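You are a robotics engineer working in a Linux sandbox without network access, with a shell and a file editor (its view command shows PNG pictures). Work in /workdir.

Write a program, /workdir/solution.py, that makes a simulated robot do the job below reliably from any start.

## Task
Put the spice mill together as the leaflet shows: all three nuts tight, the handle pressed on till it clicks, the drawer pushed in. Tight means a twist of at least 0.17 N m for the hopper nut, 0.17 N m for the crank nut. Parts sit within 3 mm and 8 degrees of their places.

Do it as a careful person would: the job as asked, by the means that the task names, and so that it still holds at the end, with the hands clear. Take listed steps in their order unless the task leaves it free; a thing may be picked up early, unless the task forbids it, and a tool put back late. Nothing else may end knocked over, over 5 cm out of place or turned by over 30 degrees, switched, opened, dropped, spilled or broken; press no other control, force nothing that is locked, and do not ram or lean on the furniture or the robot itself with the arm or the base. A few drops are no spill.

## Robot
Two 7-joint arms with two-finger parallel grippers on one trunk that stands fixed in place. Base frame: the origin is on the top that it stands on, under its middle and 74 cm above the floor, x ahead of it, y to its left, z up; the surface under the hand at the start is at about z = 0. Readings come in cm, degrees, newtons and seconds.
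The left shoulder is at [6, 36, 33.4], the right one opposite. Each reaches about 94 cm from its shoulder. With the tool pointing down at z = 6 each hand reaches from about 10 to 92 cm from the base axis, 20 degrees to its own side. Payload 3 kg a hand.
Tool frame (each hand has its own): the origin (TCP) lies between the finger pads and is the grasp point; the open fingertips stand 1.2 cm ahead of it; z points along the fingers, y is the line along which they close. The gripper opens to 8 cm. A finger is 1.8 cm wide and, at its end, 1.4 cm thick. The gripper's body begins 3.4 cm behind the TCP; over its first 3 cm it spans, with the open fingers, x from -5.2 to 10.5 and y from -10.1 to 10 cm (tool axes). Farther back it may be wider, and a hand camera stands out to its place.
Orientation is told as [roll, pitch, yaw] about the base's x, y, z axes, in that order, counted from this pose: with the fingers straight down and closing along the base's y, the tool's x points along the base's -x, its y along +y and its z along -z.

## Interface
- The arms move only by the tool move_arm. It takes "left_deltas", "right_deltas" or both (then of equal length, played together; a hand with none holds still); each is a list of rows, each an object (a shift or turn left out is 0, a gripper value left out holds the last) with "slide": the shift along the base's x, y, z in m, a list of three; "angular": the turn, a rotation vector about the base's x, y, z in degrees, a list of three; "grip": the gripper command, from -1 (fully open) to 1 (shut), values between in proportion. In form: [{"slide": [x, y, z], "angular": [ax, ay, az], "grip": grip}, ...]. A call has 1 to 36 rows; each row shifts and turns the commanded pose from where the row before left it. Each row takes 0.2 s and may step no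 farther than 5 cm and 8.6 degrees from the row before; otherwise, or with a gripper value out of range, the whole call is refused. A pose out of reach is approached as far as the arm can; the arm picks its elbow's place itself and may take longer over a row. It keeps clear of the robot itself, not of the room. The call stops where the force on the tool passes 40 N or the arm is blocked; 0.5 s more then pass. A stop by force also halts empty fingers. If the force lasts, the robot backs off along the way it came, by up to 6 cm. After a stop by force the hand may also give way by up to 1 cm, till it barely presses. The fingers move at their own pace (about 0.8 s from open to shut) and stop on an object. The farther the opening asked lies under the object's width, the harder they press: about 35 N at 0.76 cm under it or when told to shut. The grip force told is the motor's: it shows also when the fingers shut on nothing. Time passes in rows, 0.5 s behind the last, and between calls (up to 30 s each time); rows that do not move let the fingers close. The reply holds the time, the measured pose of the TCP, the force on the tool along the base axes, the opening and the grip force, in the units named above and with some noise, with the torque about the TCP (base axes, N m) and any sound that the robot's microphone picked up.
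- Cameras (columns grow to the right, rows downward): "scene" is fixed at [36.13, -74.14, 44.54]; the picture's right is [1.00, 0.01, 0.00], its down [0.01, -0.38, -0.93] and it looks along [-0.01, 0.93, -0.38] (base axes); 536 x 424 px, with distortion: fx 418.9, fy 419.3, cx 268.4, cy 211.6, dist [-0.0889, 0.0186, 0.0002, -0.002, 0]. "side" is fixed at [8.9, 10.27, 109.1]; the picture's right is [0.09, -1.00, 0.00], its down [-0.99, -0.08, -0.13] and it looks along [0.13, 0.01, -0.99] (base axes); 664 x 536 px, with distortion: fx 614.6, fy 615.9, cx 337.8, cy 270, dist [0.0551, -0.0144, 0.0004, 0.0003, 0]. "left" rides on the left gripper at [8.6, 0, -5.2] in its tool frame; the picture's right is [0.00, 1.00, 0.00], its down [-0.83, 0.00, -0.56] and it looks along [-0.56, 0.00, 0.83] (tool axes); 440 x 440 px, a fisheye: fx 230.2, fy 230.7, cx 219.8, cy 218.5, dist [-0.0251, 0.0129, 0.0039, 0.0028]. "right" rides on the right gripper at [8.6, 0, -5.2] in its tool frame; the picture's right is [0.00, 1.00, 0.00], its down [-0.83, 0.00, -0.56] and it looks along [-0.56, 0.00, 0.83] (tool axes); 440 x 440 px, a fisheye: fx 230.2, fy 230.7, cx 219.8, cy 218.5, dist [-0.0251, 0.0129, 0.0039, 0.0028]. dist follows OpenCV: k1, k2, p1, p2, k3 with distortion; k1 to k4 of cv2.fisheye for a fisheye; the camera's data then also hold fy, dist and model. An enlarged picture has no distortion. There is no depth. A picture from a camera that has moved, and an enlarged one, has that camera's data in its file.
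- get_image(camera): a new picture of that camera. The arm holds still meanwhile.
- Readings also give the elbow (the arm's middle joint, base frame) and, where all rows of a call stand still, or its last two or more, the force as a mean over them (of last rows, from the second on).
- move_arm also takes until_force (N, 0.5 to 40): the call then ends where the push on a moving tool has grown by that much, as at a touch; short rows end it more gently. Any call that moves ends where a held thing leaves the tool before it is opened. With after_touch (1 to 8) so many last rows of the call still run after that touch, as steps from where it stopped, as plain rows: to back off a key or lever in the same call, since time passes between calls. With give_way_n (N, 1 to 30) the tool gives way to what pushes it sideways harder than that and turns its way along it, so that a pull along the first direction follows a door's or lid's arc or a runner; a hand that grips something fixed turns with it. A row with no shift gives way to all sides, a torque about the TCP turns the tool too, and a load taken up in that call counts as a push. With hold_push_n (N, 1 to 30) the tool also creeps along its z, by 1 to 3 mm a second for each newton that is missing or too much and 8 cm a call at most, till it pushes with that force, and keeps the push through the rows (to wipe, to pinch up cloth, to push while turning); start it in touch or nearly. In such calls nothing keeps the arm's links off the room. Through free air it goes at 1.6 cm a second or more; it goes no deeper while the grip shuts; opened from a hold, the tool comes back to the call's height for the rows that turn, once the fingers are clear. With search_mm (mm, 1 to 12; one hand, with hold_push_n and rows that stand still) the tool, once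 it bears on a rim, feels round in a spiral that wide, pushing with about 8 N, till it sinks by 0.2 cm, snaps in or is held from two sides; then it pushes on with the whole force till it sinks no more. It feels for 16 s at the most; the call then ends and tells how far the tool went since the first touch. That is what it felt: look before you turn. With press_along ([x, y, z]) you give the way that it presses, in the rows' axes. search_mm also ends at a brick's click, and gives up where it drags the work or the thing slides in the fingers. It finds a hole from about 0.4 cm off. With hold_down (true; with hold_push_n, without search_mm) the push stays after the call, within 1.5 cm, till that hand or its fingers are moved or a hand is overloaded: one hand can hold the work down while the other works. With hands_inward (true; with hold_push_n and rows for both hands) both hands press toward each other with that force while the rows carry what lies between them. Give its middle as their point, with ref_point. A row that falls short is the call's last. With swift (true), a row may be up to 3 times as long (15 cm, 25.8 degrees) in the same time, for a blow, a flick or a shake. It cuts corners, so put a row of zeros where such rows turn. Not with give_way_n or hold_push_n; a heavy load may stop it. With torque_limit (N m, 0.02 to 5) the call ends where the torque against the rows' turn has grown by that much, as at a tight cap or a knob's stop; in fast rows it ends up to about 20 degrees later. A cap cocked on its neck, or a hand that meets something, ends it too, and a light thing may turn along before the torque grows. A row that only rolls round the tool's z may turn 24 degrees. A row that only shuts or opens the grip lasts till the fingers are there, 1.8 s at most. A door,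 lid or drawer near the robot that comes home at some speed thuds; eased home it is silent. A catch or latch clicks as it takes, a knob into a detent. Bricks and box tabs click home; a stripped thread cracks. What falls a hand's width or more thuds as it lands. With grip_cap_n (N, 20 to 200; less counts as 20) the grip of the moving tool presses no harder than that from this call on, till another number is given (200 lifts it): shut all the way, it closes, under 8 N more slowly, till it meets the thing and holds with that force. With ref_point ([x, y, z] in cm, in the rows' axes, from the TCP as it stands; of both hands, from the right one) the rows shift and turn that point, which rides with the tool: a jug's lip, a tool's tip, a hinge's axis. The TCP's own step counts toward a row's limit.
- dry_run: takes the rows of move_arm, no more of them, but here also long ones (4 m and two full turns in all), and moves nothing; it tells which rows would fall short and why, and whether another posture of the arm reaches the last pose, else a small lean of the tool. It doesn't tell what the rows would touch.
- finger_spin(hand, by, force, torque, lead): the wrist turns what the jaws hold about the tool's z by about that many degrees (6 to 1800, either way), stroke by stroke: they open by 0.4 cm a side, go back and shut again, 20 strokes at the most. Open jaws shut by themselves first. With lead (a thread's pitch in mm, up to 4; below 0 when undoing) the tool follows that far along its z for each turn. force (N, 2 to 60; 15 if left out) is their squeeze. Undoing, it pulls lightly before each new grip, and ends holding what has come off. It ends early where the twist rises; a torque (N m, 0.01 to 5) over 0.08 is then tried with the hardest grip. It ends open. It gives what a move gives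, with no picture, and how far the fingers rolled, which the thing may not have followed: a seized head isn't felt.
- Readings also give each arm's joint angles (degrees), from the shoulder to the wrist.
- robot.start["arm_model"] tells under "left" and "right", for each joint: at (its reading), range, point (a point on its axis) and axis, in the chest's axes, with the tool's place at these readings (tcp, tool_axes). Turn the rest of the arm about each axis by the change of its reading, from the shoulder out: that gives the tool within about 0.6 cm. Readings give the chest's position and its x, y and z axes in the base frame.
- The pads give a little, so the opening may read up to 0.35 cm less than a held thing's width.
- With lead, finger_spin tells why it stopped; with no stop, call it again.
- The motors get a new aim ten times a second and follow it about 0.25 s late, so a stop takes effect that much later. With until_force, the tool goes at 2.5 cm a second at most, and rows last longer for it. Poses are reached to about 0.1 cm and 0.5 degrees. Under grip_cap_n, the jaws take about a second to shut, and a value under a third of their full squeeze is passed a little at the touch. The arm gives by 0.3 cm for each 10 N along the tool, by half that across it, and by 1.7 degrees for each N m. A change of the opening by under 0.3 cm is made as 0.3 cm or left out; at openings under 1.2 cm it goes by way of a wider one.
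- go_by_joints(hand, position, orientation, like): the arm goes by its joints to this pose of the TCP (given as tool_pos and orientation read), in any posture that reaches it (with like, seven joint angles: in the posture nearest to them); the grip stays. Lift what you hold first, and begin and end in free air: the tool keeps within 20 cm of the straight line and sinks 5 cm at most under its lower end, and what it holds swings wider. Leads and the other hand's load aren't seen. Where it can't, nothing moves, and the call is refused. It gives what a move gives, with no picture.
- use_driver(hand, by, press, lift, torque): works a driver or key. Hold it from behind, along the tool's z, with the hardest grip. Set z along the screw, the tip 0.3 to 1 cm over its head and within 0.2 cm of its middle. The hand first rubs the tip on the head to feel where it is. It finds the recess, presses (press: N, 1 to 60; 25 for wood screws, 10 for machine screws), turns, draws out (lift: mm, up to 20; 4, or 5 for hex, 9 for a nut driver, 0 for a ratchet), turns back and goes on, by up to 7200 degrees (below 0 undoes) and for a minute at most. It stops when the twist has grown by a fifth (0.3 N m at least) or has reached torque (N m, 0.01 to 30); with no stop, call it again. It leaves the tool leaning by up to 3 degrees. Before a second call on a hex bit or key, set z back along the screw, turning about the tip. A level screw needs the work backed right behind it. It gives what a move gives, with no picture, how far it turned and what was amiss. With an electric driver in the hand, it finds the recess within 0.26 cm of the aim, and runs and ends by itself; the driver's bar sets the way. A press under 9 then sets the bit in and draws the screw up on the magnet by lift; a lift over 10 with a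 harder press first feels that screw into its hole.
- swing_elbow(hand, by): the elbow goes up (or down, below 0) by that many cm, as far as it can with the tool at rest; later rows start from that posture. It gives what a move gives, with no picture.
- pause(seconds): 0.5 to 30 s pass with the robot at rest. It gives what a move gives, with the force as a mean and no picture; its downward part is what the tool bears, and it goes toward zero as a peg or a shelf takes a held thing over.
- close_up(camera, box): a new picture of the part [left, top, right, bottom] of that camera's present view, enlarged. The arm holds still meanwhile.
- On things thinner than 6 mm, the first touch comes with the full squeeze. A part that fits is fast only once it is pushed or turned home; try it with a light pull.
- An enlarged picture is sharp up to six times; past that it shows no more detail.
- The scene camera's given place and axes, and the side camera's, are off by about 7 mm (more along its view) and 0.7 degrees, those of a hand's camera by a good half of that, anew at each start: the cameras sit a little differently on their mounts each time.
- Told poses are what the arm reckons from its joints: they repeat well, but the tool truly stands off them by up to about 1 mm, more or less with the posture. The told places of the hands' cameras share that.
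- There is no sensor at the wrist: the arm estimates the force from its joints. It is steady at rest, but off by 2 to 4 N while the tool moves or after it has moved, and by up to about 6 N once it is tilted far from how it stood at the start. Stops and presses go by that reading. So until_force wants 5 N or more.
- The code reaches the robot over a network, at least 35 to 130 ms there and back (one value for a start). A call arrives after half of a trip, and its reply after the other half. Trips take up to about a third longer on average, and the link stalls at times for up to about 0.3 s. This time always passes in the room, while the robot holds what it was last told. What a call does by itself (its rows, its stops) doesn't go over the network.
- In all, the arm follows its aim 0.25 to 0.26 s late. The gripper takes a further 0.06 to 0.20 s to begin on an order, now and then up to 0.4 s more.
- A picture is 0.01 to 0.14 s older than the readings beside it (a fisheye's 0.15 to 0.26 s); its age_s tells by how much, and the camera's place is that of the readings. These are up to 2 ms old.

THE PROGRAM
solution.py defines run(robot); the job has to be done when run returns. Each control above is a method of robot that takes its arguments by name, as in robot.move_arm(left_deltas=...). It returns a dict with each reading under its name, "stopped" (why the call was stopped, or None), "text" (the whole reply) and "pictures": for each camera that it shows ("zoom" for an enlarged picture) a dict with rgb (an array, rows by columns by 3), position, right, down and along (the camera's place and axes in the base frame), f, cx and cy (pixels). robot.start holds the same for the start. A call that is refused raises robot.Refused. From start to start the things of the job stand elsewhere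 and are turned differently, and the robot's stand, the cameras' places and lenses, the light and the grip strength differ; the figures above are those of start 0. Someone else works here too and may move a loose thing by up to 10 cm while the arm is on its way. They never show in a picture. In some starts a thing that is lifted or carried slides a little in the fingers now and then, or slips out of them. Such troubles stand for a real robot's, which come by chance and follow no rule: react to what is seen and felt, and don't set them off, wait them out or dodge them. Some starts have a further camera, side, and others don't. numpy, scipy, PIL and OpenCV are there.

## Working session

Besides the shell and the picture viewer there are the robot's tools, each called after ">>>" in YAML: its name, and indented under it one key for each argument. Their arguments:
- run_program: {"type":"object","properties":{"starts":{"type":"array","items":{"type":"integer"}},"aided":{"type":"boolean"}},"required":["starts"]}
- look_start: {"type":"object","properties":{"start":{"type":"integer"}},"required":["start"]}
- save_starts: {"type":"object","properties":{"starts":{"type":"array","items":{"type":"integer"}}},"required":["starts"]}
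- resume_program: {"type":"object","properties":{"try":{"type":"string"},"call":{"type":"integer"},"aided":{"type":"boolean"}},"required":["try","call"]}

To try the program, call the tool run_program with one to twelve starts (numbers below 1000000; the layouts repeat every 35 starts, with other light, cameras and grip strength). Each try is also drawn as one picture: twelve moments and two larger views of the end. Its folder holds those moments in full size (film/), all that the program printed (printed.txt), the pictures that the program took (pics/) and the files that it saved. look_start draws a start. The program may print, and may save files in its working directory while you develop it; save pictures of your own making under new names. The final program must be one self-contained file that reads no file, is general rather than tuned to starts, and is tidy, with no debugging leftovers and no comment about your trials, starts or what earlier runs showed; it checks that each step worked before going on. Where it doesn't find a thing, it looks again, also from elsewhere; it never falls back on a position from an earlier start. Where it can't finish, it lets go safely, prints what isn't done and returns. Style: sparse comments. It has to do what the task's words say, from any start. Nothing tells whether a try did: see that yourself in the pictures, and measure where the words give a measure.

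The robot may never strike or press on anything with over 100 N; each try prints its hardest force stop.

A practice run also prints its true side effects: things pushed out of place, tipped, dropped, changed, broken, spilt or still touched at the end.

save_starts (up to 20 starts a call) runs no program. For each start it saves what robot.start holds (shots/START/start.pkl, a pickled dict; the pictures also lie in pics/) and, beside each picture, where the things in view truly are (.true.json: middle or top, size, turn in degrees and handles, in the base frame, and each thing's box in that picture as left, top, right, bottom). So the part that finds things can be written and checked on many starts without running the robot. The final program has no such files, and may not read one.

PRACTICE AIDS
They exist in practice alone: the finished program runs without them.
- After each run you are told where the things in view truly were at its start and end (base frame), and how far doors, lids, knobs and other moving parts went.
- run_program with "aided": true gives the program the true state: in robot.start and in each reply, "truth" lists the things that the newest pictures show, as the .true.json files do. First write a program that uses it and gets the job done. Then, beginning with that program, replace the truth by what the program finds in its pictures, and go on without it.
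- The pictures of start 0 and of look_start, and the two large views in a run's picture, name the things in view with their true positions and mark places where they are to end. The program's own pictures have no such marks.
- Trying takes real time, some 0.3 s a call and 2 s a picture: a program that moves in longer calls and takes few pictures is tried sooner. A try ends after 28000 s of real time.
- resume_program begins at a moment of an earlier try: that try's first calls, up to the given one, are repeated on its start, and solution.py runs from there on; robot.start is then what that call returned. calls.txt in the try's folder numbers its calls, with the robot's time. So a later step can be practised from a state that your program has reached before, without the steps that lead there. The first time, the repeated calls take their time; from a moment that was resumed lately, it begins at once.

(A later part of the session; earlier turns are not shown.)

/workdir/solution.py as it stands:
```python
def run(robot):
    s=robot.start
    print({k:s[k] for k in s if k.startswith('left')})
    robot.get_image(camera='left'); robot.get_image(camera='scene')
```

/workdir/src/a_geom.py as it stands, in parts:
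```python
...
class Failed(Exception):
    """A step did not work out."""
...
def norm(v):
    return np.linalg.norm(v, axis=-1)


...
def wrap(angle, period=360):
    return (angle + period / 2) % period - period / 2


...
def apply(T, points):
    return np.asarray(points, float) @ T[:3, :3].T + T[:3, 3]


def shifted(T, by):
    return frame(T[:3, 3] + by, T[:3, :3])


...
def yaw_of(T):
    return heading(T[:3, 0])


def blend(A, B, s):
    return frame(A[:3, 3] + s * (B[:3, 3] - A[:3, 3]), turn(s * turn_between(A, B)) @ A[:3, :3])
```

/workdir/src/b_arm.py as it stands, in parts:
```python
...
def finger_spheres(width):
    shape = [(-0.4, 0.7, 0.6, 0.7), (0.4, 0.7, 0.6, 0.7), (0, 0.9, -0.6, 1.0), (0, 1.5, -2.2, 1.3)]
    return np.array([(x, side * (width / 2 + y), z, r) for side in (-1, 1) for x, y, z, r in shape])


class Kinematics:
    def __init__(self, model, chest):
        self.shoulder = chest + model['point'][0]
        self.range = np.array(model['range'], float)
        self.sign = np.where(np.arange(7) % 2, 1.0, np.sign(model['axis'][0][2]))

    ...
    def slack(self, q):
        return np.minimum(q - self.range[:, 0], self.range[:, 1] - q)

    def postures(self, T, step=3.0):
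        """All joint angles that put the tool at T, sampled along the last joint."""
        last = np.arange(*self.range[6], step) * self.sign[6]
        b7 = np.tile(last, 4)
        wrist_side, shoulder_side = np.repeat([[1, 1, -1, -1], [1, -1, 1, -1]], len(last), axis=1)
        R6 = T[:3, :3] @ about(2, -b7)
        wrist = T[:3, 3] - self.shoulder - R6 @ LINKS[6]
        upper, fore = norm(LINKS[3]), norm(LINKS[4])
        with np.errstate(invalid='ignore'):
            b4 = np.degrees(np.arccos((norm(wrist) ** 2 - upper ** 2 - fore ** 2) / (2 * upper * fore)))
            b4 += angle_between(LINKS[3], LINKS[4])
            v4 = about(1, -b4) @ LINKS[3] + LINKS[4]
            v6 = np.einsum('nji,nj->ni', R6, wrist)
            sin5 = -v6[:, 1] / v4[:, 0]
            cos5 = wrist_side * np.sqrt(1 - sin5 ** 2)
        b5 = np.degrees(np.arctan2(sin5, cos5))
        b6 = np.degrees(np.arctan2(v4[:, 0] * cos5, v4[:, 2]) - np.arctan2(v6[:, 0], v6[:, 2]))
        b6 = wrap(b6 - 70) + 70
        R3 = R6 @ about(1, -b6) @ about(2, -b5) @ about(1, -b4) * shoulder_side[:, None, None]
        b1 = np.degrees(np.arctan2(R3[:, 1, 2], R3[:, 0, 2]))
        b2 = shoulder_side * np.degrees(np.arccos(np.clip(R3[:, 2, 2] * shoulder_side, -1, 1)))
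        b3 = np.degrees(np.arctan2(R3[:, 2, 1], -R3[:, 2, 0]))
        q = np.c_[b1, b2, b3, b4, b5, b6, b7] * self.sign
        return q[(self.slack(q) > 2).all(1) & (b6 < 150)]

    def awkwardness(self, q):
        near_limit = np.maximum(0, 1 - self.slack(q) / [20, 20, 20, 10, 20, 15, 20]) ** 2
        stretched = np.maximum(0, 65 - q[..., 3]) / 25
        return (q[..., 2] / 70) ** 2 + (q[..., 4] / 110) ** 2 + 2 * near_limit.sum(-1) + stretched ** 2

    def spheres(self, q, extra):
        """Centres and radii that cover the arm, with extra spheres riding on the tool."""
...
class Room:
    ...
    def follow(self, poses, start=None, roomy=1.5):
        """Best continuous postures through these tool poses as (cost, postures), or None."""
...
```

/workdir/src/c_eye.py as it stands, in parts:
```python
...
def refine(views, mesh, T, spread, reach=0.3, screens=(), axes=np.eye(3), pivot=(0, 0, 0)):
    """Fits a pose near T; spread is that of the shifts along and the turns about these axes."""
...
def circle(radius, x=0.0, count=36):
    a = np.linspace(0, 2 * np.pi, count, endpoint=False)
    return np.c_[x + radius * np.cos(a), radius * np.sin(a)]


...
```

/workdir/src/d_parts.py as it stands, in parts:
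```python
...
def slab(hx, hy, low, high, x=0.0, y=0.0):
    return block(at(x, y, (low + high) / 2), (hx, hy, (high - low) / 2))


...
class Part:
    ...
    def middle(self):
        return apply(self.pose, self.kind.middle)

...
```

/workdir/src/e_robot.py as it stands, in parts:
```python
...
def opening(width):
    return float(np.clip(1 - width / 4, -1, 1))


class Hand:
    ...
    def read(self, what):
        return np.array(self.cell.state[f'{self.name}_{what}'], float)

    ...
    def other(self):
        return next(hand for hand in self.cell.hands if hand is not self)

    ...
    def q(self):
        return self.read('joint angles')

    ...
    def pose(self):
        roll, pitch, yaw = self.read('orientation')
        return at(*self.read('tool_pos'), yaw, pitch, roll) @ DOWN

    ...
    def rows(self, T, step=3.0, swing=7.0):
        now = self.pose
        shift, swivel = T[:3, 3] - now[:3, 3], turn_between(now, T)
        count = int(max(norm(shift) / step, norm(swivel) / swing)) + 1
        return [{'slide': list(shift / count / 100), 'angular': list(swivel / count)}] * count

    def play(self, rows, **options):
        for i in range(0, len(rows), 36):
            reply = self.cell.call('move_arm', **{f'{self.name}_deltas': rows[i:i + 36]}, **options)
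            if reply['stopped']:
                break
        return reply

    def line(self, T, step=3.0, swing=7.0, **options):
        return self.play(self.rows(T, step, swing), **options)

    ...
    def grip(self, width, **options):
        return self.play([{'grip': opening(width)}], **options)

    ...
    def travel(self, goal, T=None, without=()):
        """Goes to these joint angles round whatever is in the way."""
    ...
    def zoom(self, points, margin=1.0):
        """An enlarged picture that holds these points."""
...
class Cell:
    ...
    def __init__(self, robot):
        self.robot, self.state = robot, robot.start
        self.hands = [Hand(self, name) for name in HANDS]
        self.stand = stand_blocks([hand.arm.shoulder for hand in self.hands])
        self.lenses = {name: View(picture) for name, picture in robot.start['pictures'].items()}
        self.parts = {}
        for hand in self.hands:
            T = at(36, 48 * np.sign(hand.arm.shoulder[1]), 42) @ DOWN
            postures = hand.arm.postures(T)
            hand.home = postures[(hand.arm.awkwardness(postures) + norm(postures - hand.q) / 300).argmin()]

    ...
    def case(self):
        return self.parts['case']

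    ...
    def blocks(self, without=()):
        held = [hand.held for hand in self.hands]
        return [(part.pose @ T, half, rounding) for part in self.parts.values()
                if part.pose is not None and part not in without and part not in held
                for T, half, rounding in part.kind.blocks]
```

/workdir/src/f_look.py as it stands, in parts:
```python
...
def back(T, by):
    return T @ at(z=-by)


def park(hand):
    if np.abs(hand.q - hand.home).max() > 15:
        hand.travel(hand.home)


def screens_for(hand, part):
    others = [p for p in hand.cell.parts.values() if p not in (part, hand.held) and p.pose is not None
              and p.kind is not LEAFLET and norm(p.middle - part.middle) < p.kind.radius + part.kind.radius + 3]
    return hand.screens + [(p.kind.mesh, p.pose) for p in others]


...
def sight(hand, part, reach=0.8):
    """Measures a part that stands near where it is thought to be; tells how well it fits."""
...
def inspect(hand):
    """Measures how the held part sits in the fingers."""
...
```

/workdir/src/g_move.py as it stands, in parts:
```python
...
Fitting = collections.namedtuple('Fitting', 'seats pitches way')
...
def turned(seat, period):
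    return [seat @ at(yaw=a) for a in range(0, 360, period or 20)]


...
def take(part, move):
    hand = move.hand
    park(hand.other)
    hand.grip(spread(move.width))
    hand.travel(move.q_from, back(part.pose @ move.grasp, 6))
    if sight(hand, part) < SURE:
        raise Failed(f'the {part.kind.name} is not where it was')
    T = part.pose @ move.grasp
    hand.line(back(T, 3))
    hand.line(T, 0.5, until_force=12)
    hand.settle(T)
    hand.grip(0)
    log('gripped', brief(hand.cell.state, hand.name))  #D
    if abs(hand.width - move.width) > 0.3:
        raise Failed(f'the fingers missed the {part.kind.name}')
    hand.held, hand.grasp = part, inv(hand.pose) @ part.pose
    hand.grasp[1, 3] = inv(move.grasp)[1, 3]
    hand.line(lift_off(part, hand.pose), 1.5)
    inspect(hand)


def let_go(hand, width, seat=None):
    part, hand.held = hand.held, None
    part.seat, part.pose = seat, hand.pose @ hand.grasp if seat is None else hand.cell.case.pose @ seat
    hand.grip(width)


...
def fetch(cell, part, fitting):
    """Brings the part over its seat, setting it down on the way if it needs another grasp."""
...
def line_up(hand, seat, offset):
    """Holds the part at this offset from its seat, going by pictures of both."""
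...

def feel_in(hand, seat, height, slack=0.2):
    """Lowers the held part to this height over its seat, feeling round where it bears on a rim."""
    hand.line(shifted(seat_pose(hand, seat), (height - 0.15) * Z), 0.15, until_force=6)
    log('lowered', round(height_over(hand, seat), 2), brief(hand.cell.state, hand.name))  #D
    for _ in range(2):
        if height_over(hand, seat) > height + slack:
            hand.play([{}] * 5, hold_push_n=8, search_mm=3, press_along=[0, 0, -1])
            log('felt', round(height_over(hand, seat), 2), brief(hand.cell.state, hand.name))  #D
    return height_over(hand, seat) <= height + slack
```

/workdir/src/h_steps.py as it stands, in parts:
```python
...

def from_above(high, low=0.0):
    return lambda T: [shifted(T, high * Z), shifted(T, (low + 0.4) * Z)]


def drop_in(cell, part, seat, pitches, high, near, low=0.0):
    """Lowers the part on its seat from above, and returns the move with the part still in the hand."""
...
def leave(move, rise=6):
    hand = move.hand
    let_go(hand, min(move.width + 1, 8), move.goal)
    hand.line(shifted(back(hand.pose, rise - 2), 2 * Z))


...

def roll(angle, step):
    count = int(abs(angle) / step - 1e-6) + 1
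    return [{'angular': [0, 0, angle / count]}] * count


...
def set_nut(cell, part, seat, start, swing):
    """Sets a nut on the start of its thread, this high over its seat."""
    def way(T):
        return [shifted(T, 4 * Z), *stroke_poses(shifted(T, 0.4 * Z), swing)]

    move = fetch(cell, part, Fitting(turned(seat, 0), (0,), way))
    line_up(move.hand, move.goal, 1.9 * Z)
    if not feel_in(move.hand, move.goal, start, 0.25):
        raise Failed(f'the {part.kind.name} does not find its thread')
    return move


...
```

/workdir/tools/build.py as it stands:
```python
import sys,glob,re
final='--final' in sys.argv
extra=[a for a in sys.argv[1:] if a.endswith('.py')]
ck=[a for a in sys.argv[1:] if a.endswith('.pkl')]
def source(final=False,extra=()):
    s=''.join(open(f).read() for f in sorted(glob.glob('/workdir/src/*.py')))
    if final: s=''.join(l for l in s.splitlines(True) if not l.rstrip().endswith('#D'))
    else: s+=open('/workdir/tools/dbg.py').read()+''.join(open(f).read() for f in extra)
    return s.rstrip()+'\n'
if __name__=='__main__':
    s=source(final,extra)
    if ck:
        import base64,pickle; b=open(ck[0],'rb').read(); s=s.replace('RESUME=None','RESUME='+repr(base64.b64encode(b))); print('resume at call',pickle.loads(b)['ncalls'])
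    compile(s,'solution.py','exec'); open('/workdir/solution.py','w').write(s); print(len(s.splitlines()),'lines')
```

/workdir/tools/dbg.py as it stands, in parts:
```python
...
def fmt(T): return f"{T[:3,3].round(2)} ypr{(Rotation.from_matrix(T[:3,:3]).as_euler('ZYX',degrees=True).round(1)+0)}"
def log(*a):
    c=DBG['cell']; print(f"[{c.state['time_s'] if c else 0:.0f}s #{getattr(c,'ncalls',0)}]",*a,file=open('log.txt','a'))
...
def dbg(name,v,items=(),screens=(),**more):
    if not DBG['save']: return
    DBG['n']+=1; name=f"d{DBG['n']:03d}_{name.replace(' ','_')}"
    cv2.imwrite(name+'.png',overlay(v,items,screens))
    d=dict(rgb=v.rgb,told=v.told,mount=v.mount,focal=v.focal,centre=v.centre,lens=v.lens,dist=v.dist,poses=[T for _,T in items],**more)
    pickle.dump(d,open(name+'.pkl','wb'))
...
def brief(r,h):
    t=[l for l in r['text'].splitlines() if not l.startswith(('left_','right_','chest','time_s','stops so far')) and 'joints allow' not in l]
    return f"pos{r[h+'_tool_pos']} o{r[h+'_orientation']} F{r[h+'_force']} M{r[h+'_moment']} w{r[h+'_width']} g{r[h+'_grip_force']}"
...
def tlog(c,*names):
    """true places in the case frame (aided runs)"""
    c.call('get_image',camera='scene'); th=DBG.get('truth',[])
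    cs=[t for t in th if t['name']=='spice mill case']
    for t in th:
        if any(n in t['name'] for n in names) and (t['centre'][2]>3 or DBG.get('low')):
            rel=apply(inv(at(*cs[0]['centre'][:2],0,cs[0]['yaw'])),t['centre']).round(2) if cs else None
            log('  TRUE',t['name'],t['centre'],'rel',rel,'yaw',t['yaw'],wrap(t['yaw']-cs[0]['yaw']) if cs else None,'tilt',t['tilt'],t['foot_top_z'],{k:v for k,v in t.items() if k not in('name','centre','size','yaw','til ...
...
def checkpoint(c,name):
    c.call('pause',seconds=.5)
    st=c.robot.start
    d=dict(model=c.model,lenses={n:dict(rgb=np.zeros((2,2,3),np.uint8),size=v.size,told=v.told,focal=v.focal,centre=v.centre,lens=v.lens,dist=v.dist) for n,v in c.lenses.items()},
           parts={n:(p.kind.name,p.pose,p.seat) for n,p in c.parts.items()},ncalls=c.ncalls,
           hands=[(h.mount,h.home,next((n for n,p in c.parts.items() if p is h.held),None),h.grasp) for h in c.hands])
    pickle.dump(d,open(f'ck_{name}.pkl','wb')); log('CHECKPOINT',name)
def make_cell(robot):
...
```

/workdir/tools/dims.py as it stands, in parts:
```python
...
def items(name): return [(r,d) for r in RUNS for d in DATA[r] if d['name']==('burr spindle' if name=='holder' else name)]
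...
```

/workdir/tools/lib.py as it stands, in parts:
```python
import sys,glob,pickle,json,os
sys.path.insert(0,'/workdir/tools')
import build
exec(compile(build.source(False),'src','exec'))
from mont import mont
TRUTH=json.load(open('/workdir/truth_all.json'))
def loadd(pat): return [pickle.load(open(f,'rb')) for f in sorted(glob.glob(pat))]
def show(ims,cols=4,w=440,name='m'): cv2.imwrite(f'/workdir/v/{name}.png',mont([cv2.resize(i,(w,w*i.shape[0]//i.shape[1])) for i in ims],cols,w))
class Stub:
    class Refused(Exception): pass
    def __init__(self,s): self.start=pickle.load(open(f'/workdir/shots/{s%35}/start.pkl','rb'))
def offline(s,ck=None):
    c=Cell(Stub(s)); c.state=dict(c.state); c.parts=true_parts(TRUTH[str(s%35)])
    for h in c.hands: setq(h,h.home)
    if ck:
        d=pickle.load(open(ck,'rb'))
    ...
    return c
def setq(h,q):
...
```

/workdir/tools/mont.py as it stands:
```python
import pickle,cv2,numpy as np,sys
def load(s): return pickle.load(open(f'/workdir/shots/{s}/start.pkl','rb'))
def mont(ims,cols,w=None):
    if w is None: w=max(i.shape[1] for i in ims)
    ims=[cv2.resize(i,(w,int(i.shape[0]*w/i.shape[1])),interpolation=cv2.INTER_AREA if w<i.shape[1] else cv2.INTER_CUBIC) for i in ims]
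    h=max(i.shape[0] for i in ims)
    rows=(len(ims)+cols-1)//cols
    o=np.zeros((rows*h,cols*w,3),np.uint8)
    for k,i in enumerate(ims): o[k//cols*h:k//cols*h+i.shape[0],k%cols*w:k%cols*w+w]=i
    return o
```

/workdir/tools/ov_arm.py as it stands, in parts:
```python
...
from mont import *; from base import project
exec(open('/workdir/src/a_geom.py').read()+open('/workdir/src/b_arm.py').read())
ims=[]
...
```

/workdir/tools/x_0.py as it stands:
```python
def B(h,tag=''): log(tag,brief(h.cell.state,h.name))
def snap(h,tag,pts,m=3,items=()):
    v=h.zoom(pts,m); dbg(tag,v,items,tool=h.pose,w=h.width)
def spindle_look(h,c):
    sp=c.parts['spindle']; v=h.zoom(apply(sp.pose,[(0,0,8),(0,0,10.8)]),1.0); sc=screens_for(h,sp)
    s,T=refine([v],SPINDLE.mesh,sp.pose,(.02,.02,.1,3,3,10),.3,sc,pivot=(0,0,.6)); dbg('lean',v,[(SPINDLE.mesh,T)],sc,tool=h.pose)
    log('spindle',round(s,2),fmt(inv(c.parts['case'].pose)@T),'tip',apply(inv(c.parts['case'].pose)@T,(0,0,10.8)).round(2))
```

View /workdir/v/m.png

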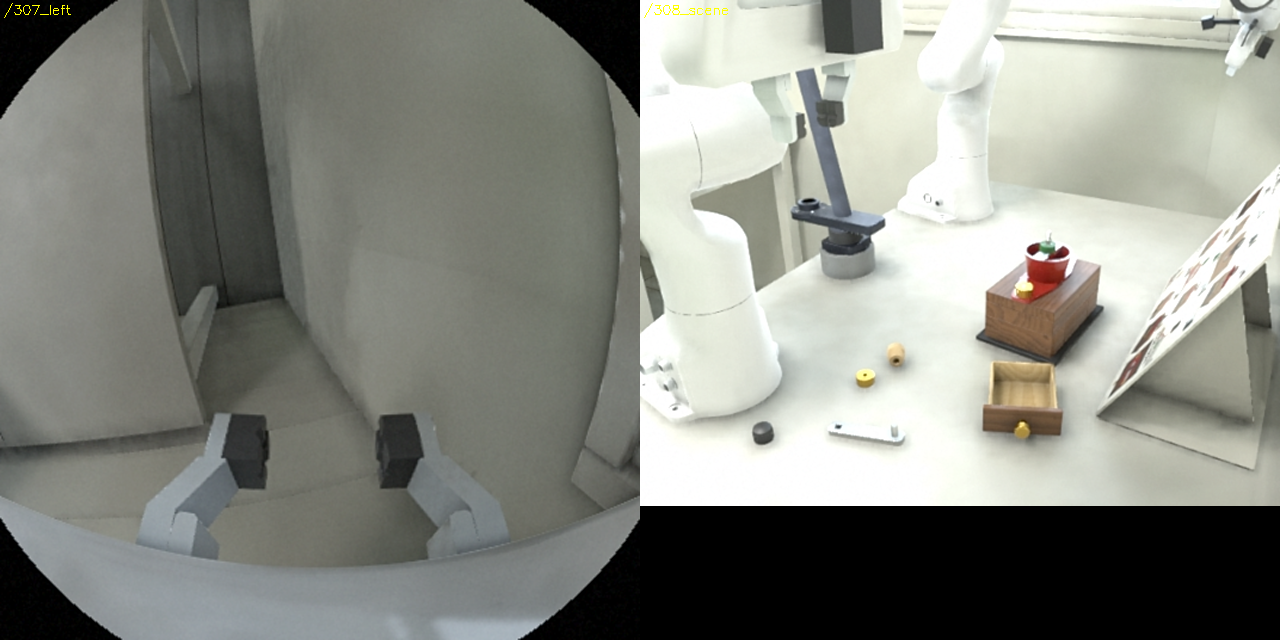

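```bash
cd /workdir
python3 - <<'E'
p='src/b_arm.py'; s=open(p).read()
s=s.replace('''        self.range = np.array(model['range'], float)
''','''        limit = np.array([125, 100, 115, 176, 166, 155, 166])[:, None]
        self.range = np.clip(np.array(model['range'], float), -limit, limit)
''')
s=s.replace("return q[(self.slack(q) > 2).all(1) & (b6 < 150)]","return q[(self.slack(q) > 2).all(1)]")
s=s.replace("return (q[..., 2] / 70) ** 2 + (q[..., 4] / 110) ** 2 + 2","return (q[..., 0] / 90) ** 4 + (q[..., 2] / 70) ** 2 + (q[..., 4] / 110) ** 2 + 2")
open(p,'w').write(s)
p='src/e_robot.py'; s=open(p).read()
s=s.replace('''        held = [hand.held for hand in self.hands]
        return [(part.pose @ T, half, rounding) for part in self.parts.values()
                if part.pose is not None and part not in without and part not in held
                for T, half, rounding in part.kind.blocks]
''','''        """The things on the table, and the sides, of which no more is known to be free than the parts need."""
        known = [part for part in self.parts.values() if part.pose is not None]
        held = [hand.held for hand in self.hands]
        for side in (-1, 1):
            self.sides[side] = max([self.sides[side]] + [side * part.middle[1] + 14 for part in known])
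        return [slab(150, 50, 0, 150, y=side * (y + 50)) for side, y in self.sides.items()] + [
            (part.pose @ T, half, rounding) for part in known if part not in without and part not in held
            for T, half, rounding in part.kind.blocks]
''')
s=s.replace("        self.parts = {}\n","        self.parts, self.sides = {}, {-1: 66, 1: 66}\n")
open(p,'w').write(s)
p='src/g_move.py'; s=open(p).read()
s=s.replace("if abs(hand.width - move.width) > 0.3:","if not -0.45 < hand.width - move.width < 0.3:").replace("height, slack=0.2","height, slack=0.35")
open(p,'w').write(s)
p='src/h_steps.py'; s=open(p).read()
s=s.replace("start, 0.25)","start)")
open(p,'w').write(s)
E
python3 -c "
import pickle;print(pickle.load(open('shots/0/start.pkl','rb'))['arm_model']['left']['range'],pickle.load(open('shots/0/start.pkl','rb'))['arm_model']['right']['range'])"
cat > tools/x_2.py <<'E'
def square_yaw(h,c):
    sp=c.parts['spindle']; v=h.zoom(apply(sp.pose,[(0,0,8),(0,0,10.8)]),.6); sc=screens_for(h,sp); out=[]
    for a in range(0,90,15):
        out.append(refine([v],SPINDLE.mesh,sp.pose@at(yaw=a),(.05,.05,.05,0,0,10),.15,sc))
    log([(round(s,2),round(wrap(yaw_of(T),90),1)) for s,T in out])
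    s,T=max(out,key=lambda o:o[0]); dbg('square',v,[(SPINDLE.mesh,T)],sc,tool=h.pose)
    return T
def run(robot):
    c=make_cell(robot); L,R=c.hands; P=c.parts; h=L
    P['spindle'].pose=T=square_yaw(L,c); P['spindle'].seat=at(z=5.47,yaw=yaw_of(T)-yaw_of(c.case.pose)); tlog(c,'spindle')
    p=P['crank']
    m=fetch(c,p,Fitting(turned(P['spindle'].seat@at(z=8.9),90),(0,),from_above(4))); h=m.hand
    square_yaw(h,c)
    line_up(h,m.goal,2.3*Z); checkpoint(c,'crankover')
    feel_in(h,m.goal,0); inspect(h); tlog(c,'mill crank','spindle')
    leave(m); tlog(c,'mill crank','spindle'); sight(h,p); checkpoint(c,'crank')
    p=P['crank nut']
    m=set_nut(c,p,at(z=15.15),.6,60); h=m.hand; tlog(c,'crank','spindle'); checkpoint(c,'capon')
E
python3 tools/build.py tools/x_0.py tools/x_2.py runs/020_start18/ck_collar.pkl
```

```text
[[-164.0, 164.0], [-99.0, 99.0], [-164.0, 164.0], [6.0, 174.0], [-164.0, 164.0], [-33.0, 179.0], [-209.0, 119.0]] [[-164.0, 164.0], [-99.0, 99.0], [-164.0, 164.0], [6.0, 174.0], [-164.0, 164.0], [-33.0, 179.0], [-209.0, 119.0]]
resume at call 255
1361 lines
```

>>> resume_program:
  try: "020_start18"
  call: 255
  aided: true

```text
start 18: the program ran to its end; ended at 444 s after 78 calls; force stops 0; side effects: sm top nut is still touched; picture: runs/022_start18/film.png
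truly, at the start (base frame, cm): spice mill case middle [39.4, -2.6, 5.3], turned -96.0 degrees; burr spindle middle [36.2, 16.2, 6.2], turned -88.0 degrees; burr ring middle [47.6, 14.1, 1.2], turned 113.0 degrees; mill hopper middle [19.0, 20.9, 2.3], turned 60.0 degrees; spindle collar middle [44.1, 26.8, 0.6], turned 174.0 degrees; mill crank middle [28.8, -35.9, 1.2], turned 15.0 degrees; mill drawer middle [43.9, -23.3, 1.9], turned 21.0 degrees; hopper nut middle [32.8, -19.4, 0.7], turned 101.0 degrees; hopper nut middle [22.7, -27.3, 0.7], turned 83.0 degrees; crank nut middle [18.0, -42.0, 1.0], turned 37.0 degrees; crank handle middle [24.0, -21.3, 1.3], turned 124.0 degrees; mill leaflet middle [63.5, 0.1, 13.3], turned -93.0 degrees; spindle holder middle [36.2, 16.2, 0.9], turned -88.0 degrees
truly, at the end (base frame, cm): spice mill case middle [39.4, -2.7, 5.3], turned -97.0 degrees; burr spindle middle [39.4, -2.7, 10.8], turned -81.0 degrees; mill hopper middle [39.4, -2.7, 10.9], turned 84.0 degrees; spindle collar middle [39.3, -2.7, 13.7], turned 144.0 degrees; mill crank middle [43.0, -2.1, 15.0], turned 9.0 degrees; mill drawer middle [43.9, -23.3, 1.9], turned 21.0 degrees; hopper nut middle [38.5, -9.8, 9.7], turned 101.0 degrees; hopper nut middle [22.7, -27.3, 0.7], turned 83.0 degrees; crank nut middle [39.4, -2.7, 16.7], turned 83.0 degrees; crank handle middle [24.0, -21.3, 1.3], turned 124.0 degrees; mill leaflet middle [63.5, 0.1, 13.3], turned -93.0 degrees; spindle holder middle [36.1, 16.2, 0.9], turned -88.0 degrees
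```

```bash
cd /workdir; cut -c1-260 runs/022_start18/log.txt | head -90
```

```text
[354s #256] [(np.float64(0.53), np.float64(9.6)), (np.float64(0.52), np.float64(10.0)), (np.float64(0.53), np.float64(10.5)), (np.float64(0.37), np.float64(31.4)), (np.float64(0.38), np.float64(-39.2)), (np.float64(0.36), np.float64(-28.9))]
[354s #257]   TRUE burr spindle [39.3, -2.7, 10.8] rel [ 0.01 -0.1  10.8 ] yaw -81.0 16.0 tilt 0 [5.4, 16.2] {}
[354s #257]   TRUE spindle collar [39.3, -2.7, 13.7] rel [ 0.01 -0.1  13.7 ] yaw 146.0 -117.0 tilt 0 [13.1, 14.2] {}
[354s #257] fit plan crank left 1.57 1.78 [1.6  0.   1.35] ypr[180.   0.   0.]
[358s #260] sight crank 0.76 0.69 [ 25.31 -36.82   0.03] ypr[14.8  0.   0. ] moved [-0.03  0.02  0.03] ypr[-0.2  0.   0. ]
[363s #264] gripped pos[26.85, -36.38, 1.36] o[0.3, 0.1, -165.0] F[1.3, 0.3, -0.8] M[-0.23, 0.07, 0.22] w1.72 g34.6
[365s #266] inspect crank 0.72 change [0.01 0.04 0.04] ypr[-0.3 -0.9 -0.3]
[368s #269] [(np.float64(0.0), np.float64(10.5)), (np.float64(0.0), np.float64(25.5)), (np.float64(0.0), np.float64(40.5)), (np.float64(0.0), np.float64(-34.5)), (np.float64(0.0), np.float64(-19.5)), (np.float64(0.0), np.float64(-4.5))]
[368s #270] sight case 0.81 0.68 [39.29 -2.65 -0.05] ypr[-96.5   0.    0. ] moved [ 0.07 -0.17  0.  ] ypr[0.2 0.  0. ]
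[368s #271] inspect crank 0.82 change [0.08 0.02 0.01] ypr[-0.2  1.2  0.6]
[371s #274] sight case 0.82 0.71 [39.28 -2.68 -0.03] ypr[-96.5   0.    0. ] moved [ 0.02 -0.01  0.02] ypr[0.1 0.  0. ]
[371s #275] inspect crank 0.83 change [-0.01 -0.04 -0.06] ypr[0.1 0.  0.1]
[375s #280] aligned pos[40.72, -2.4, 17.96] o[0.8, 0.0, -169.7] F[1.0, 1.2, -2.9] M[-0.3, 0.23, 0.09] w1.72 g35.7
[376s #281] CHECKPOINT crankover
[380s #282] lowered 0.1 pos[40.83, -2.41, 15.76] o[0.8, -0.1, -169.2] F[1.3, 0.9, 1.4] M[-0.3, 0.2, 0.17] w1.72 g35.0
[380s #283] inspect crank 0.73 change [-0.    0.02 -0.  ] ypr[ 0.1  0.1 -0.1]
[380s #284]   TRUE burr spindle [39.3, -2.7, 10.8] rel [ 0.01 -0.1  10.8 ] yaw -81.0 16.0 tilt 0 [5.4, 16.2] {}
[380s #284]   TRUE spindle collar [39.3, -2.7, 13.7] rel [ 0.01 -0.1  13.7 ] yaw 146.0 -117.0 tilt 0 [13.1, 14.2] {}
[380s #284]   TRUE mill crank [42.8, -2.0, 15.5] rel [-1.11  3.29 15.5 ] yaw 11.0 108.0 tilt 1 [14.3, 16.7] {}
[383s #287]   TRUE burr spindle [39.4, -2.7, 10.8] rel [-0.   0.  10.8] yaw -80.0 17.0 tilt 1 [5.4, 16.2] {}
[383s #287]   TRUE spindle collar [39.4, -2.7, 13.7] rel [-0.   0.  13.7] yaw 146.0 -117.0 tilt 1 [13.1, 14.3] {}
[383s #287]   TRUE mill crank [43.1, -2.0, 14.9] rel [-1.15  3.59 14.9 ] yaw 10.0 107.0 tilt 11 [12.8, 17.0] {}
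[383s #288] sight crank 0.68 0.71 [39.51 -2.67 14.32] ypr[10.4  0.   0. ] moved [ 0.23 -0.04 -0.02] ypr[-0.4  0.   0. ]
[385s #289] CHECKPOINT crank
[385s #289] shift plan crank nut right 1.58 [ 18.27 -42.01   1.61] ypr[-3. 50.  0.] [ 30. -40.   0.] ypr[60.  0.  0.]
[395s #293] sight crank nut 0.69 0.71 [ 18.02 -41.96  -0.09] ypr[37.  0.  0.] moved [ 0.04  0.02 -0.09] ypr[0. 0. 0.]
[400s #297] gripped pos[18.25, -41.97, 1.51] o[-0.5, 50.1, -3.2] F[0.5, 1.0, -0.3] M[0.08, -0.21, 0.22] w2.38 g35.0
[402s #299] inspect crank nut 0.68 change [-0.05 -0.01 -0.05] ypr[ 0.  -0.9  0. ]
[404s #301] inspect crank nut 0.66 change [ 0.01  0.01 -0.02] ypr[ 0.1 -0.5  0.2]
[407s #303] move_arm says ["stopped in row 6 (right hand): the force on the tool changed by as much as was asked; the commanded pose now lies on the row's line, as far along as the tool got"]
[407s #303] put pos[30.12, -39.98, 1.54] o[-0.2, 51.3, 20.1] F[0.9, 0.5, 0.9] M[0.16, -0.13, 0.22] w2.38 g34.8
[409s #305] fit plan crank nut left 3.59 2.4 [0.   0.   1.35] ypr[180.   0.   0.]
[419s #311] sight crank nut 0.77 0.69 [ 29.91 -40.15  -0.06] ypr[60.  0.  0.] moved [-0.17  0.   -0.06] ypr[0. 0. 0.]
[424s #315] gripped pos[29.9, -40.13, 1.27] o[-0.1, 0.0, -119.7] F[1.2, -0.1, -0.9] M[0.02, 0.21, 0.08] w2.41 g35.1
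[426s #317] inspect crank nut 0.88 change [-0.1   0.07 -0.03] ypr[-0.1  0.   0.3]
[431s #320] sight case 0.8 0.71 [39.41 -2.64 -0.01] ypr[-96.4   0.    0. ] moved [-0.06  0.13  0.02] ypr[0.1 0.  0. ]
[431s #321] inspect crank nut 0.87 change [ 0.01  0.05 -0.02] ypr[-0.5  0.   0. ]
[433s #323] sight case 0.76 0.64 [39.41 -2.63 -0.02] ypr[-96.4   0.    0. ] moved [-0.01 -0.   -0.01] ypr[0. 0. 0.]
[433s #324] inspect crank nut 0.87 change [-0.01  0.    0.01] ypr[-0.1  0.   0. ]
[438s #329] aligned pos[39.42, -2.56, 18.38] o[0.2, 0.0, -96.7] F[0.4, -0.1, -0.1] M[-0.26, 0.2, 0.08] w2.41 g34.8
[440s #330] move_arm says ["stopped in row 10 (left hand): the force on the tool changed by as much as was asked; the commanded pose now lies on the row's line, as far along as the tool got"]
[440s #330] lowered 1.08 pos[39.32, -2.56, 17.51] o[0.4, -0.4, -96.7] F[1.2, -1.3, -0.1] M[-0.12, 0.18, 0.24] w2.41 g35.5
[443s #331] move_arm says ['the left tool went since the first touch: [0.06, -0.18, -0.5]', 'stopped in row 5 (left hand): it sank and bears again, or is held from two sides; the commanded pose is now the measured one']
[443s #331] felt 0.58 pos[39.38, -2.76, 17.01] o[0.1, -0.2, -96.7] F[1.8, 1.1, -0.7] M[-0.15, 0.3, 0.39] w2.41 g34.6
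[443s #332]   TRUE burr spindle [39.3, -2.7, 10.8] rel [ 0.01 -0.1  10.8 ] yaw -81.0 16.0 tilt 0 [5.4, 16.2] {}
[443s #332]   TRUE spindle collar [39.3, -2.7, 13.7] rel [ 0.01 -0.1  13.7 ] yaw 144.0 -119.0 tilt 0 [13.1, 14.3] {}
[443s #332]   TRUE mill crank [43.0, -2.1, 15.0] rel [-1.03  3.5  15.  ] yaw 9.0 106.0 tilt 11 [12.9, 17.0] {}
[443s #332]   TRUE crank nut [39.4, -2.7, 16.7] rel [-0.   0.  16.7] yaw 83.0 -180.0 tilt 0 [15.7, 17.7] {}
[444s #333] CHECKPOINT capon
```

```bash
cd /workdir; cat > tools/x_2.py <<'E'
def run(robot):
    c=make_cell(robot); L,R=c.hands; P=c.parts; h=L
    middle=shifted(h.pose,-.48*Z); middle=at(*middle[:3,3],yaw_of(middle@DOWN))@DOWN
    swing=60; done=0; start=.58
    def regrip():
        h.play([{'grip': opening(3.3)}] + roll((yaw_of(middle) + swing - yaw_of(h.pose) + 30) % 360 - 30, 22))
        goal = shifted(middle, max(start - done / 3600, 0) * Z) @ at(yaw=-swing)
        return h.rows(blend(h.pose, goal, 0.7))
    for i in range(21):
        r=h.play(regrip() + [{'grip': 1}] + roll(-2 * swing, 15), torque_limit=0.45)
        done += (yaw_of(middle) + swing - yaw_of(h.pose) + 30) % 360 - 30; middle[:2,3]+=.4*(h.pose-middle)[:2,3]
        B(h,f'{done:.0f}')
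        if i%3==0 or i>14: tlog(c,'mill crank','crank nut')
        if i==15: checkpoint(c,'capnear')
        if r['stopped']: break
    h.grip(3.3); h.line(back(h.pose,7))
E
python3 tools/build.py tools/x_0.py tools/x_2.py runs/022_start18/ck_capon.pkl
```

```text
resume at call 333
1359 lines
```

>>> resume_program:
  try: "022_start18"
  call: 333
  aided: true

```text
start 18: the program ran to its end; ended at 557 s after 56 calls; force stops 0; side effects: none; picture: runs/023_start18/film.png
truly, at the start (base frame, cm): spice mill case middle [39.4, -2.6, 5.3], turned -96.0 degrees; burr spindle middle [36.2, 16.2, 6.2], turned -88.0 degrees; burr ring middle [47.6, 14.1, 1.2], turned 113.0 degrees; mill hopper middle [19.0, 20.9, 2.3], turned 60.0 degrees; spindle collar middle [44.1, 26.8, 0.6], turned 174.0 degrees; mill crank middle [28.8, -35.9, 1.2], turned 15.0 degrees; mill drawer middle [43.9, -23.3, 1.9], turned 21.0 degrees; hopper nut middle [32.8, -19.4, 0.7], turned 101.0 degrees; hopper nut middle [22.7, -27.3, 0.7], turned 83.0 degrees; crank nut middle [18.0, -42.0, 1.0], turned 37.0 degrees; crank handle middle [24.0, -21.3, 1.3], turned 124.0 degrees; mill leaflet middle [63.5, 0.1, 13.3], turned -93.0 degrees; spindle holder middle [36.2, 16.2, 0.9], turned -88.0 degrees
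truly, at the end (base frame, cm): spice mill case middle [39.4, -2.7, 5.3], turned -97.0 degrees; burr spindle middle [39.3, -2.7, 10.8], turned 48.0 degrees; burr ring middle [39.4, -2.7, 8.2], turned 23.0 degrees; mill hopper middle [39.4, -2.7, 10.9], turned 84.0 degrees; spindle collar middle [39.3, -2.7, 13.7], turned 101.0 degrees; mill crank middle [36.5, -0.2, 14.9], turned 138.0 degrees; mill drawer middle [43.9, -23.3, 1.9], turned 21.0 degrees; hopper nut middle [38.5, -9.8, 9.7], turned 101.0 degrees; hopper nut middle [22.7, -27.3, 0.7], turned 83.0 degrees; crank nut middle [39.3, -2.7, 16.5], turned 84.0 degrees; crank handle middle [24.0, -21.3, 1.3], turned 124.0 degrees; mill leaflet middle [63.5, 0.1, 13.3], turned -93.0 degrees; spindle holder middle [36.1, 16.2, 0.9], turned -88.0 degrees
```

```bash
cd /workdir; cut -c1-200 runs/023_start18/log.txt | head -90
```

```text
[449s #335] 120 pos[39.37, -2.76, 17.09] o[-0.1, -0.1, -157.2] F[1.6, 0.4, -1.8] M[-0.11, 0.32, 0.13] w2.41 g35.1
[449s #336]   TRUE mill crank [39.9, -6.4, 14.9] rel [ 3.61  0.95 14.9 ] yaw -81.0 16.0 tilt 11 [12.9, 17.0] {}
[449s #336]   TRUE crank nut [39.3, -2.8, 16.7] rel [ 0.11 -0.09 16.7 ] yaw -37.0 60.0 tilt 1 [15.7, 17.7] {}
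[454s #338] 241 pos[39.39, -2.78, 17.07] o[-0.4, -0.3, -156.9] F[-0.3, 0.6, -0.7] M[-0.12, 0.35, 0.12] w2.41 g34.7
[459s #340] 361 pos[39.39, -2.75, 16.96] o[-0.2, 0.0, -157.1] F[-0.9, 2.4, -1.6] M[0.03, 0.18, 0.18] w2.41 g34.9
[464s #342] 482 pos[39.37, -2.75, 17.03] o[-0.2, 0.2, -157.3] F[0.6, -0.6, -0.2] M[-0.05, 0.25, 0.03] w2.41 g34.5
[464s #343]   TRUE mill crank [42.7, -4.5, 14.9] rel [ 1.38  3.49 14.9 ] yaw -28.0 69.0 tilt 11 [12.9, 17.0] {}
[464s #343]   TRUE crank nut [39.4, -2.7, 16.7] rel [-0.   0.  16.7] yaw -38.0 59.0 tilt 0 [15.7, 17.6] {}
[470s #345] 602 pos[39.38, -2.76, 16.92] o[-0.3, 0.1, -156.9] F[0.3, -0.8, -2.0] M[0.04, 0.16, 0.02] w2.42 g34.6
[476s #347] 722 pos[39.35, -2.71, 16.94] o[-0.2, 0.0, -157.0] F[1.4, 1.1, -0.1] M[-0.12, 0.27, 0.15] w2.42 g35.0
[481s #349] 842 pos[39.35, -2.72, 16.88] o[-0.4, -0.1, -156.8] F[1.6, 0.9, -0.9] M[-0.32, 0.31, 0.07] w2.42 g34.9
[481s #350]   TRUE mill crank [42.6, -0.7, 14.9] rel [-2.38  2.93 14.9 ] yaw 32.0 129.0 tilt 11 [12.9, 17.0] {}
[481s #350]   TRUE crank nut [39.4, -2.7, 16.6] rel [-0.   0.  16.6] yaw -38.0 59.0 tilt 1 [15.7, 17.6] {}
[487s #352] 962 pos[39.37, -2.73, 16.89] o[-0.2, 0.0, -156.8] F[1.7, -1.1, -1.0] M[-0.02, 0.23, 0.05] w2.42 g35.4
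[492s #354] 1083 pos[39.36, -2.71, 16.87] o[-0.2, 0.1, -157.3] F[1.0, 1.5, -0.4] M[-0.26, 0.02, 0.22] w2.42 g34.8
[497s #356] 1203 pos[39.34, -2.72, 16.71] o[-0.4, 0.0, -157.0] F[1.3, 0.3, -0.1] M[-0.08, 0.2, -0.01] w2.42 g36.0
[497s #357]   TRUE mill crank [39.2, 1.0, 15.0] rel [-3.65 -0.65 15.  ] yaw 93.0 -170.0 tilt 11 [12.9, 17.0] {}
[497s #357]   TRUE crank nut [39.4, -2.7, 16.6] rel [-0.   0.  16.6] yaw -37.0 60.0 tilt 0 [15.6, 17.6] {}
[502s #359] 1324 pos[39.35, -2.74, 16.72] o[0.1, 0.4, -156.9] F[1.6, -0.4, -0.1] M[-0.16, 0.1, 0.07] w2.42 g35.2
[507s #361] 1444 pos[39.4, -2.74, 16.81] o[0.1, 0.1, -157.5] F[5.1, 1.0, -0.5] M[-0.08, 0.31, 0.14] w2.42 g35.1
[513s #363] 1565 pos[39.41, -2.7, 16.72] o[-0.1, 0.0, -157.1] F[4.1, 0.9, -0.8] M[-0.04, 0.2, 0.08] w2.42 g35.0
[513s #364]   TRUE mill crank [37.1, -5.7, 14.9] rel [ 3.26 -1.92 14.9 ] yaw -127.0 -30.0 tilt 11 [12.8, 17.0] {}
[513s #364]   TRUE crank nut [39.3, -2.8, 16.6] rel [ 0.11 -0.09 16.6 ] yaw -36.0 61.0 tilt 1 [15.6, 17.6] {}
[518s #366] 1685 pos[39.38, -2.76, 16.67] o[-0.3, 0.2, -157.1] F[1.4, 1.3, -0.1] M[-0.23, 0.35, 0.09] w2.42 g35.7
[523s #368] 1805 pos[39.41, -2.74, 16.63] o[-0.4, 0.1, -156.9] F[1.4, 0.4, -1.4] M[-0.24, 0.15, 0.16] w2.42 g35.0
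[528s #370] 1926 pos[39.38, -2.75, 16.64] o[-0.2, 0.0, -157.0] F[1.7, 0.7, 0.3] M[-0.23, 0.2, 0.1] w2.42 g35.4
[528s #371]   TRUE mill crank [41.0, -6.1, 14.9] rel [ 3.18  2.   14.9 ] yaw -63.0 34.0 tilt 11 [12.9, 17.0] {}
[528s #371]   TRUE crank nut [39.3, -2.8, 16.6] rel [ 0.11 -0.09 16.6 ] yaw -36.0 61.0 tilt 0 [15.6, 17.6] {}
[529s #372] CHECKPOINT capnear
[534s #374] 2046 pos[39.37, -2.74, 16.6] o[-0.4, 0.0, -157.0] F[1.1, 0.1, -1.1] M[-0.05, 0.22, 0.13] w2.42 g34.8
[534s #375]   TRUE mill crank [35.8, -4.0, 14.9] rel [ 1.73 -3.41 14.9 ] yaw -160.0 -63.0 tilt 11 [12.8, 17.0] {}
[534s #375]   TRUE crank nut [39.3, -2.8, 16.6] rel [ 0.11 -0.09 16.6 ] yaw -157.0 -60.0 tilt 1 [15.6, 17.6] {}
[540s #377] 2166 pos[39.36, -2.77, 16.55] o[-0.6, -0.1, -157.2] F[0.5, 2.4, -1.7] M[-0.28, 0.27, 0.13] w2.42 g34.8
[540s #378]   TRUE mill crank [38.0, 0.7, 15.0] rel [-3.2 -1.8 15. ] yaw 111.0 -152.0 tilt 10 [12.9, 17.0] {}
[540s #378]   TRUE crank nut [39.3, -2.8, 16.6] rel [ 0.11 -0.09 16.6 ] yaw 84.0 -179.0 tilt 0 [15.6, 17.5] {}
[545s #380] 2286 pos[39.35, -2.71, 16.44] o[-0.2, 0.3, -156.8] F[2.2, 0.3, -1.3] M[-0.17, 0.15, 0.01] w2.42 g34.6
[545s #381]   TRUE mill crank [43.0, -3.1, 14.9] rel [-0.04  3.62 14.9 ] yaw -6.0 91.0 tilt 11 [12.9, 17.0] {}
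[545s #381]   TRUE crank nut [39.4, -2.7, 16.6] rel [-0.   0.  16.6] yaw -36.0 61.0 tilt 0 [15.6, 17.5] {}
[550s #383] 2407 pos[39.39, -2.72, 16.5] o[-0.3, 0.1, -157.1] F[2.6, 1.0, 0.5] M[-0.36, 0.14, 0.09] w2.42 g34.8
[550s #384]   TRUE mill crank [37.4, -5.9, 15.0] rel [ 3.42 -1.6  15.  ] yaw -122.0 -25.0 tilt 11 [12.9, 17.0] {}
[550s #384]   TRUE crank nut [39.3, -2.8, 16.6] rel [ 0.11 -0.09 16.6 ] yaw -156.0 -59.0 tilt 1 [15.6, 17.6] {}
[555s #386] 2527 pos[39.34, -2.74, 16.48] o[-0.2, 0.1, -156.9] F[1.1, 0.5, -0.2] M[-0.32, 0.23, 0.14] w2.42 g34.8
[555s #387]   TRUE mill crank [36.6, -0.3, 15.0] rel [-2.04 -3.07 15.  ] yaw 138.0 -125.0 tilt 11 [12.9, 17.0] {}
[555s #387]   TRUE crank nut [39.3, -2.7, 16.5] rel [ 0.01 -0.1  16.5 ] yaw 84.0 -179.0 tilt 0 [15.6, 17.5] {}
```

```bash
cd /workdir
python3 - <<'E'
p='src/h_steps.py'; s=open(p).read()
s=s[:s.index('def roll(')]+'''def square_yaw(hand):
    """Measures how the spindle's square is turned."""
    spindle = hand.cell.parts['spindle']
    view, screens = hand.zoom(apply(spindle.pose, [8 * Z, 11 * Z]), 0.6), screens_for(hand, spindle)
    fits = [refine([view], SPINDLE.mesh, spindle.pose @ at(yaw=a), (0.05, 0.05, 0.05, 0, 0, 10), 0.15, screens)
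            for a in range(0, 90, 15)]
    score, pose = max(fits, key=lambda item: item[0])
    log('square', round(score, 2), round(yaw_of(pose), 1))  #D
    dbg('square', view, [(SPINDLE.mesh, pose)], screens)  #D
    spindle.seat = spindle.seat @ at(yaw=yaw_of(pose) - yaw_of(spindle.pose))
    spindle.pose = hand.cell.case.pose @ spindle.seat


def set_nut(cell, part, seat):
    """Sets a nut on the start of its thread."""
    move = drop_in(cell, part, seat, (0,), 4, 1.9, THREAD)
    felt = move.hand.pose @ move.hand.grasp
    leave(move)
    part.pose[:2, 3] = felt[:2, 3]


def roll(angle, step):
    count = int(abs(angle) / step - 1e-6) + 1
    return [{'angular': [0, 0, angle / count]}] * count


def plan_strokes(room, centre, swing):
    """The best turn of the tool for strokes about this centre, as (cost, pose, posture above it), or None."""
    plans = []
    for yaw in range(0, 360, 15):
        T = at(*centre, yaw) @ DOWN
        plan = room.follow([shifted(T, 5 * Z), T, T @ at(yaw=-swing), T @ at(yaw=swing)])
        if plan:
            plans.append((plan[0], T, plan[1][0]))
    return min(plans, key=lambda plan: plan[0], default=None)


def run_down(hand, middle, swing):
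    """Turns a nut in strokes about the tool's pose middle till it stands and the pads slip round it."""
    middle = middle.copy()

    def rolled():
        return swing - wrap(yaw_of(hand.pose) - yaw_of(middle))

    def regrip():
        hand.play([{'grip': opening(3.4)}] + roll(rolled(), 22))
        return hand.rows(blend(hand.pose, middle @ at(yaw=-swing), 0.7))

    def twists():
        return np.array([hand.play(roll(-5, 5))[f'{hand.name}_moment'][2] for _ in range(12)])

    done, test_at = 0, 3600 * THREAD + 360
    while done < 3600 * THREAD + 1500:
        reply = hand.play(regrip() + [{'grip': 1}] + roll(-2 * swing, 15), torque_limit=0.45)
        done += max(rolled(), 20)
        log('stroke', round(done), brief(hand.cell.state, hand.name))  #D
        if reply['stopped'] or done > test_at:
            hand.play(regrip())
            idle = twists().mean()
            hand.play(regrip() + [{'grip': 1}])
            felt = twists() - idle
            log('twists', idle.round(2), felt.round(2))  #D
            if np.sort(felt)[-3:].mean() > 0.2:
                return True
            test_at = max(test_at, done + 300)
        else:
            middle[:2, 3] += 0.4 * (hand.pose - middle)[:2, 3]
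    return False


def screw(hand, plan, swing):
    _, middle, q = plan
    hand.grip(3.4)
    hand.travel(q, shifted(middle, 5 * Z))
    hand.line(middle, 0.5, until_force=10)
    tight = run_down(hand, middle, swing)
    hand.grip(3.4)
    return tight


def tighten_nut(cell, part):
    centre = part.pose[:3, 3] + 1.5 * Z
    plans = [(hand, plan_strokes(hand.room(3.4, (part,), alone=True), centre, 45)) for hand in cell.hands]
    hand, plan = min((p for p in plans if p[1]), key=lambda p: p[1][0] + norm(p[1][2] - p[0].q) / 100)
    park(hand.other)
    tight = screw(hand, plan, 45)
    hand.line(back(hand.pose, 6))
    return tight


def plan_stop(cell, cap):
    """Poses for one hand to stand in the crank's way while the other turns the crank nut."""
    crank, centre, stops = cell.parts['crank'], cap.pose[:3, 3], []
    for hand in cell.hands:
        room = hand.room(0, alone=True)
        for yaw, tilt, flip in itertools.product(range(0, 360, 15), (60, 75, 90), (0, 180)):
            T = at(*centre[:2], 0, yaw) @ at(7, 0, 14.1, pitch=tilt) @ at(yaw=flip) @ DOWN
            plan = abs(wrap(yaw - yaw_of(crank.pose))) > 35 and room.follow([back(T, 6), T])
            if plan:
                stops.append((plan[0], hand, T, plan[1]))
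    stops.sort(key=lambda stop: stop[0])
    for swing in (45, 30):
        plans = []
        for cost, helper, T, postures in stops[:40]:
            room = helper.other.room(3.4, (cap,))
            centres, radii = helper.arm.spheres(postures[-1], finger_spheres(0))
            room.other = centres[0], radii
            strokes = plan_strokes(room, centre + 1.7 * Z, swing)
            if strokes:
                plans.append((cost + strokes[0], helper, T, postures[0], strokes, swing))
            if len(plans) == 6:
                break
        if plans:
            return min(plans, key=lambda plan: plan[0])
    raise Failed('no way to hold the crank')


def tighten_cap(cell, cap):
    cost, helper, T, q, strokes, swing = plan_stop(cell, cap)
    log('stop', round(cost, 2), helper.name, fmt(T @ DOWN), q.round(), swing, fmt(strokes[1] @ DOWN))  #D
    hand = helper.other
    park(hand)
    helper.grip(0)
    helper.travel(q, back(T, 6))
    helper.line(T, 0.5, until_force=10)
    tight = screw(hand, strokes, swing)
    helper.line(back(helper.pose, 6))
    return tight
'''
s=s.replace("def from_above(","THREAD = 0.6\n\n\ndef from_above(")
open(p,'w').write(s)
E
cat > tools/t_b.py <<'E'
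from lib import *
import time
c=offline(18,'/workdir/runs/022_start18/ck_capon.pkl'); P=c.parts; cap=P['crank nut']; cap.pose=c.case.pose@at(z=15.15)
t=time.time(); cost, helper, T, q, strokes, swing = plan_stop(c, cap)
print('stop', round(cost, 2), helper.name, fmt(T @ DOWN), q.round(), swing, fmt(strokes[1] @ DOWN),strokes[2].round(),time.time()-t)
E
cd tools; OMP_NUM_THREADS=1 python3 t_b.py; cd ..
cat > tools/x_2.py <<'E'
def run(robot):
    c=make_cell(robot); L,R=c.hands; P=c.parts; h=L; cap=P['crank nut']
    felt=h.pose@h.grasp; let_go(h,3.4,at(z=15.15)); cap.pose[:2,3]=felt[:2,3]; h.line(back(h.pose,6))
    log(tighten_cap(c,cap)); tlog(c,'crank')
    for h in c.hands:
        if h.width>2: h.line(back(h.pose,6))
    checkpoint(c,'captight')
E
python3 tools/build.py tools/x_0.py tools/x_2.py runs/022_start18/ck_capon.pkl
```

```text
stop 1.47 right [44.36 -7.58 14.1 ] ypr[135. -60.   0.] [  11.   23.    2.  119.   47.   83. -148.] 45 [39.41 -2.63 16.83] ypr[-30.   0.   0.] [ 33.   3.  16. 134.  -1.  44.  20.] 6.619590759277344
resume at call 333
1433 lines
```

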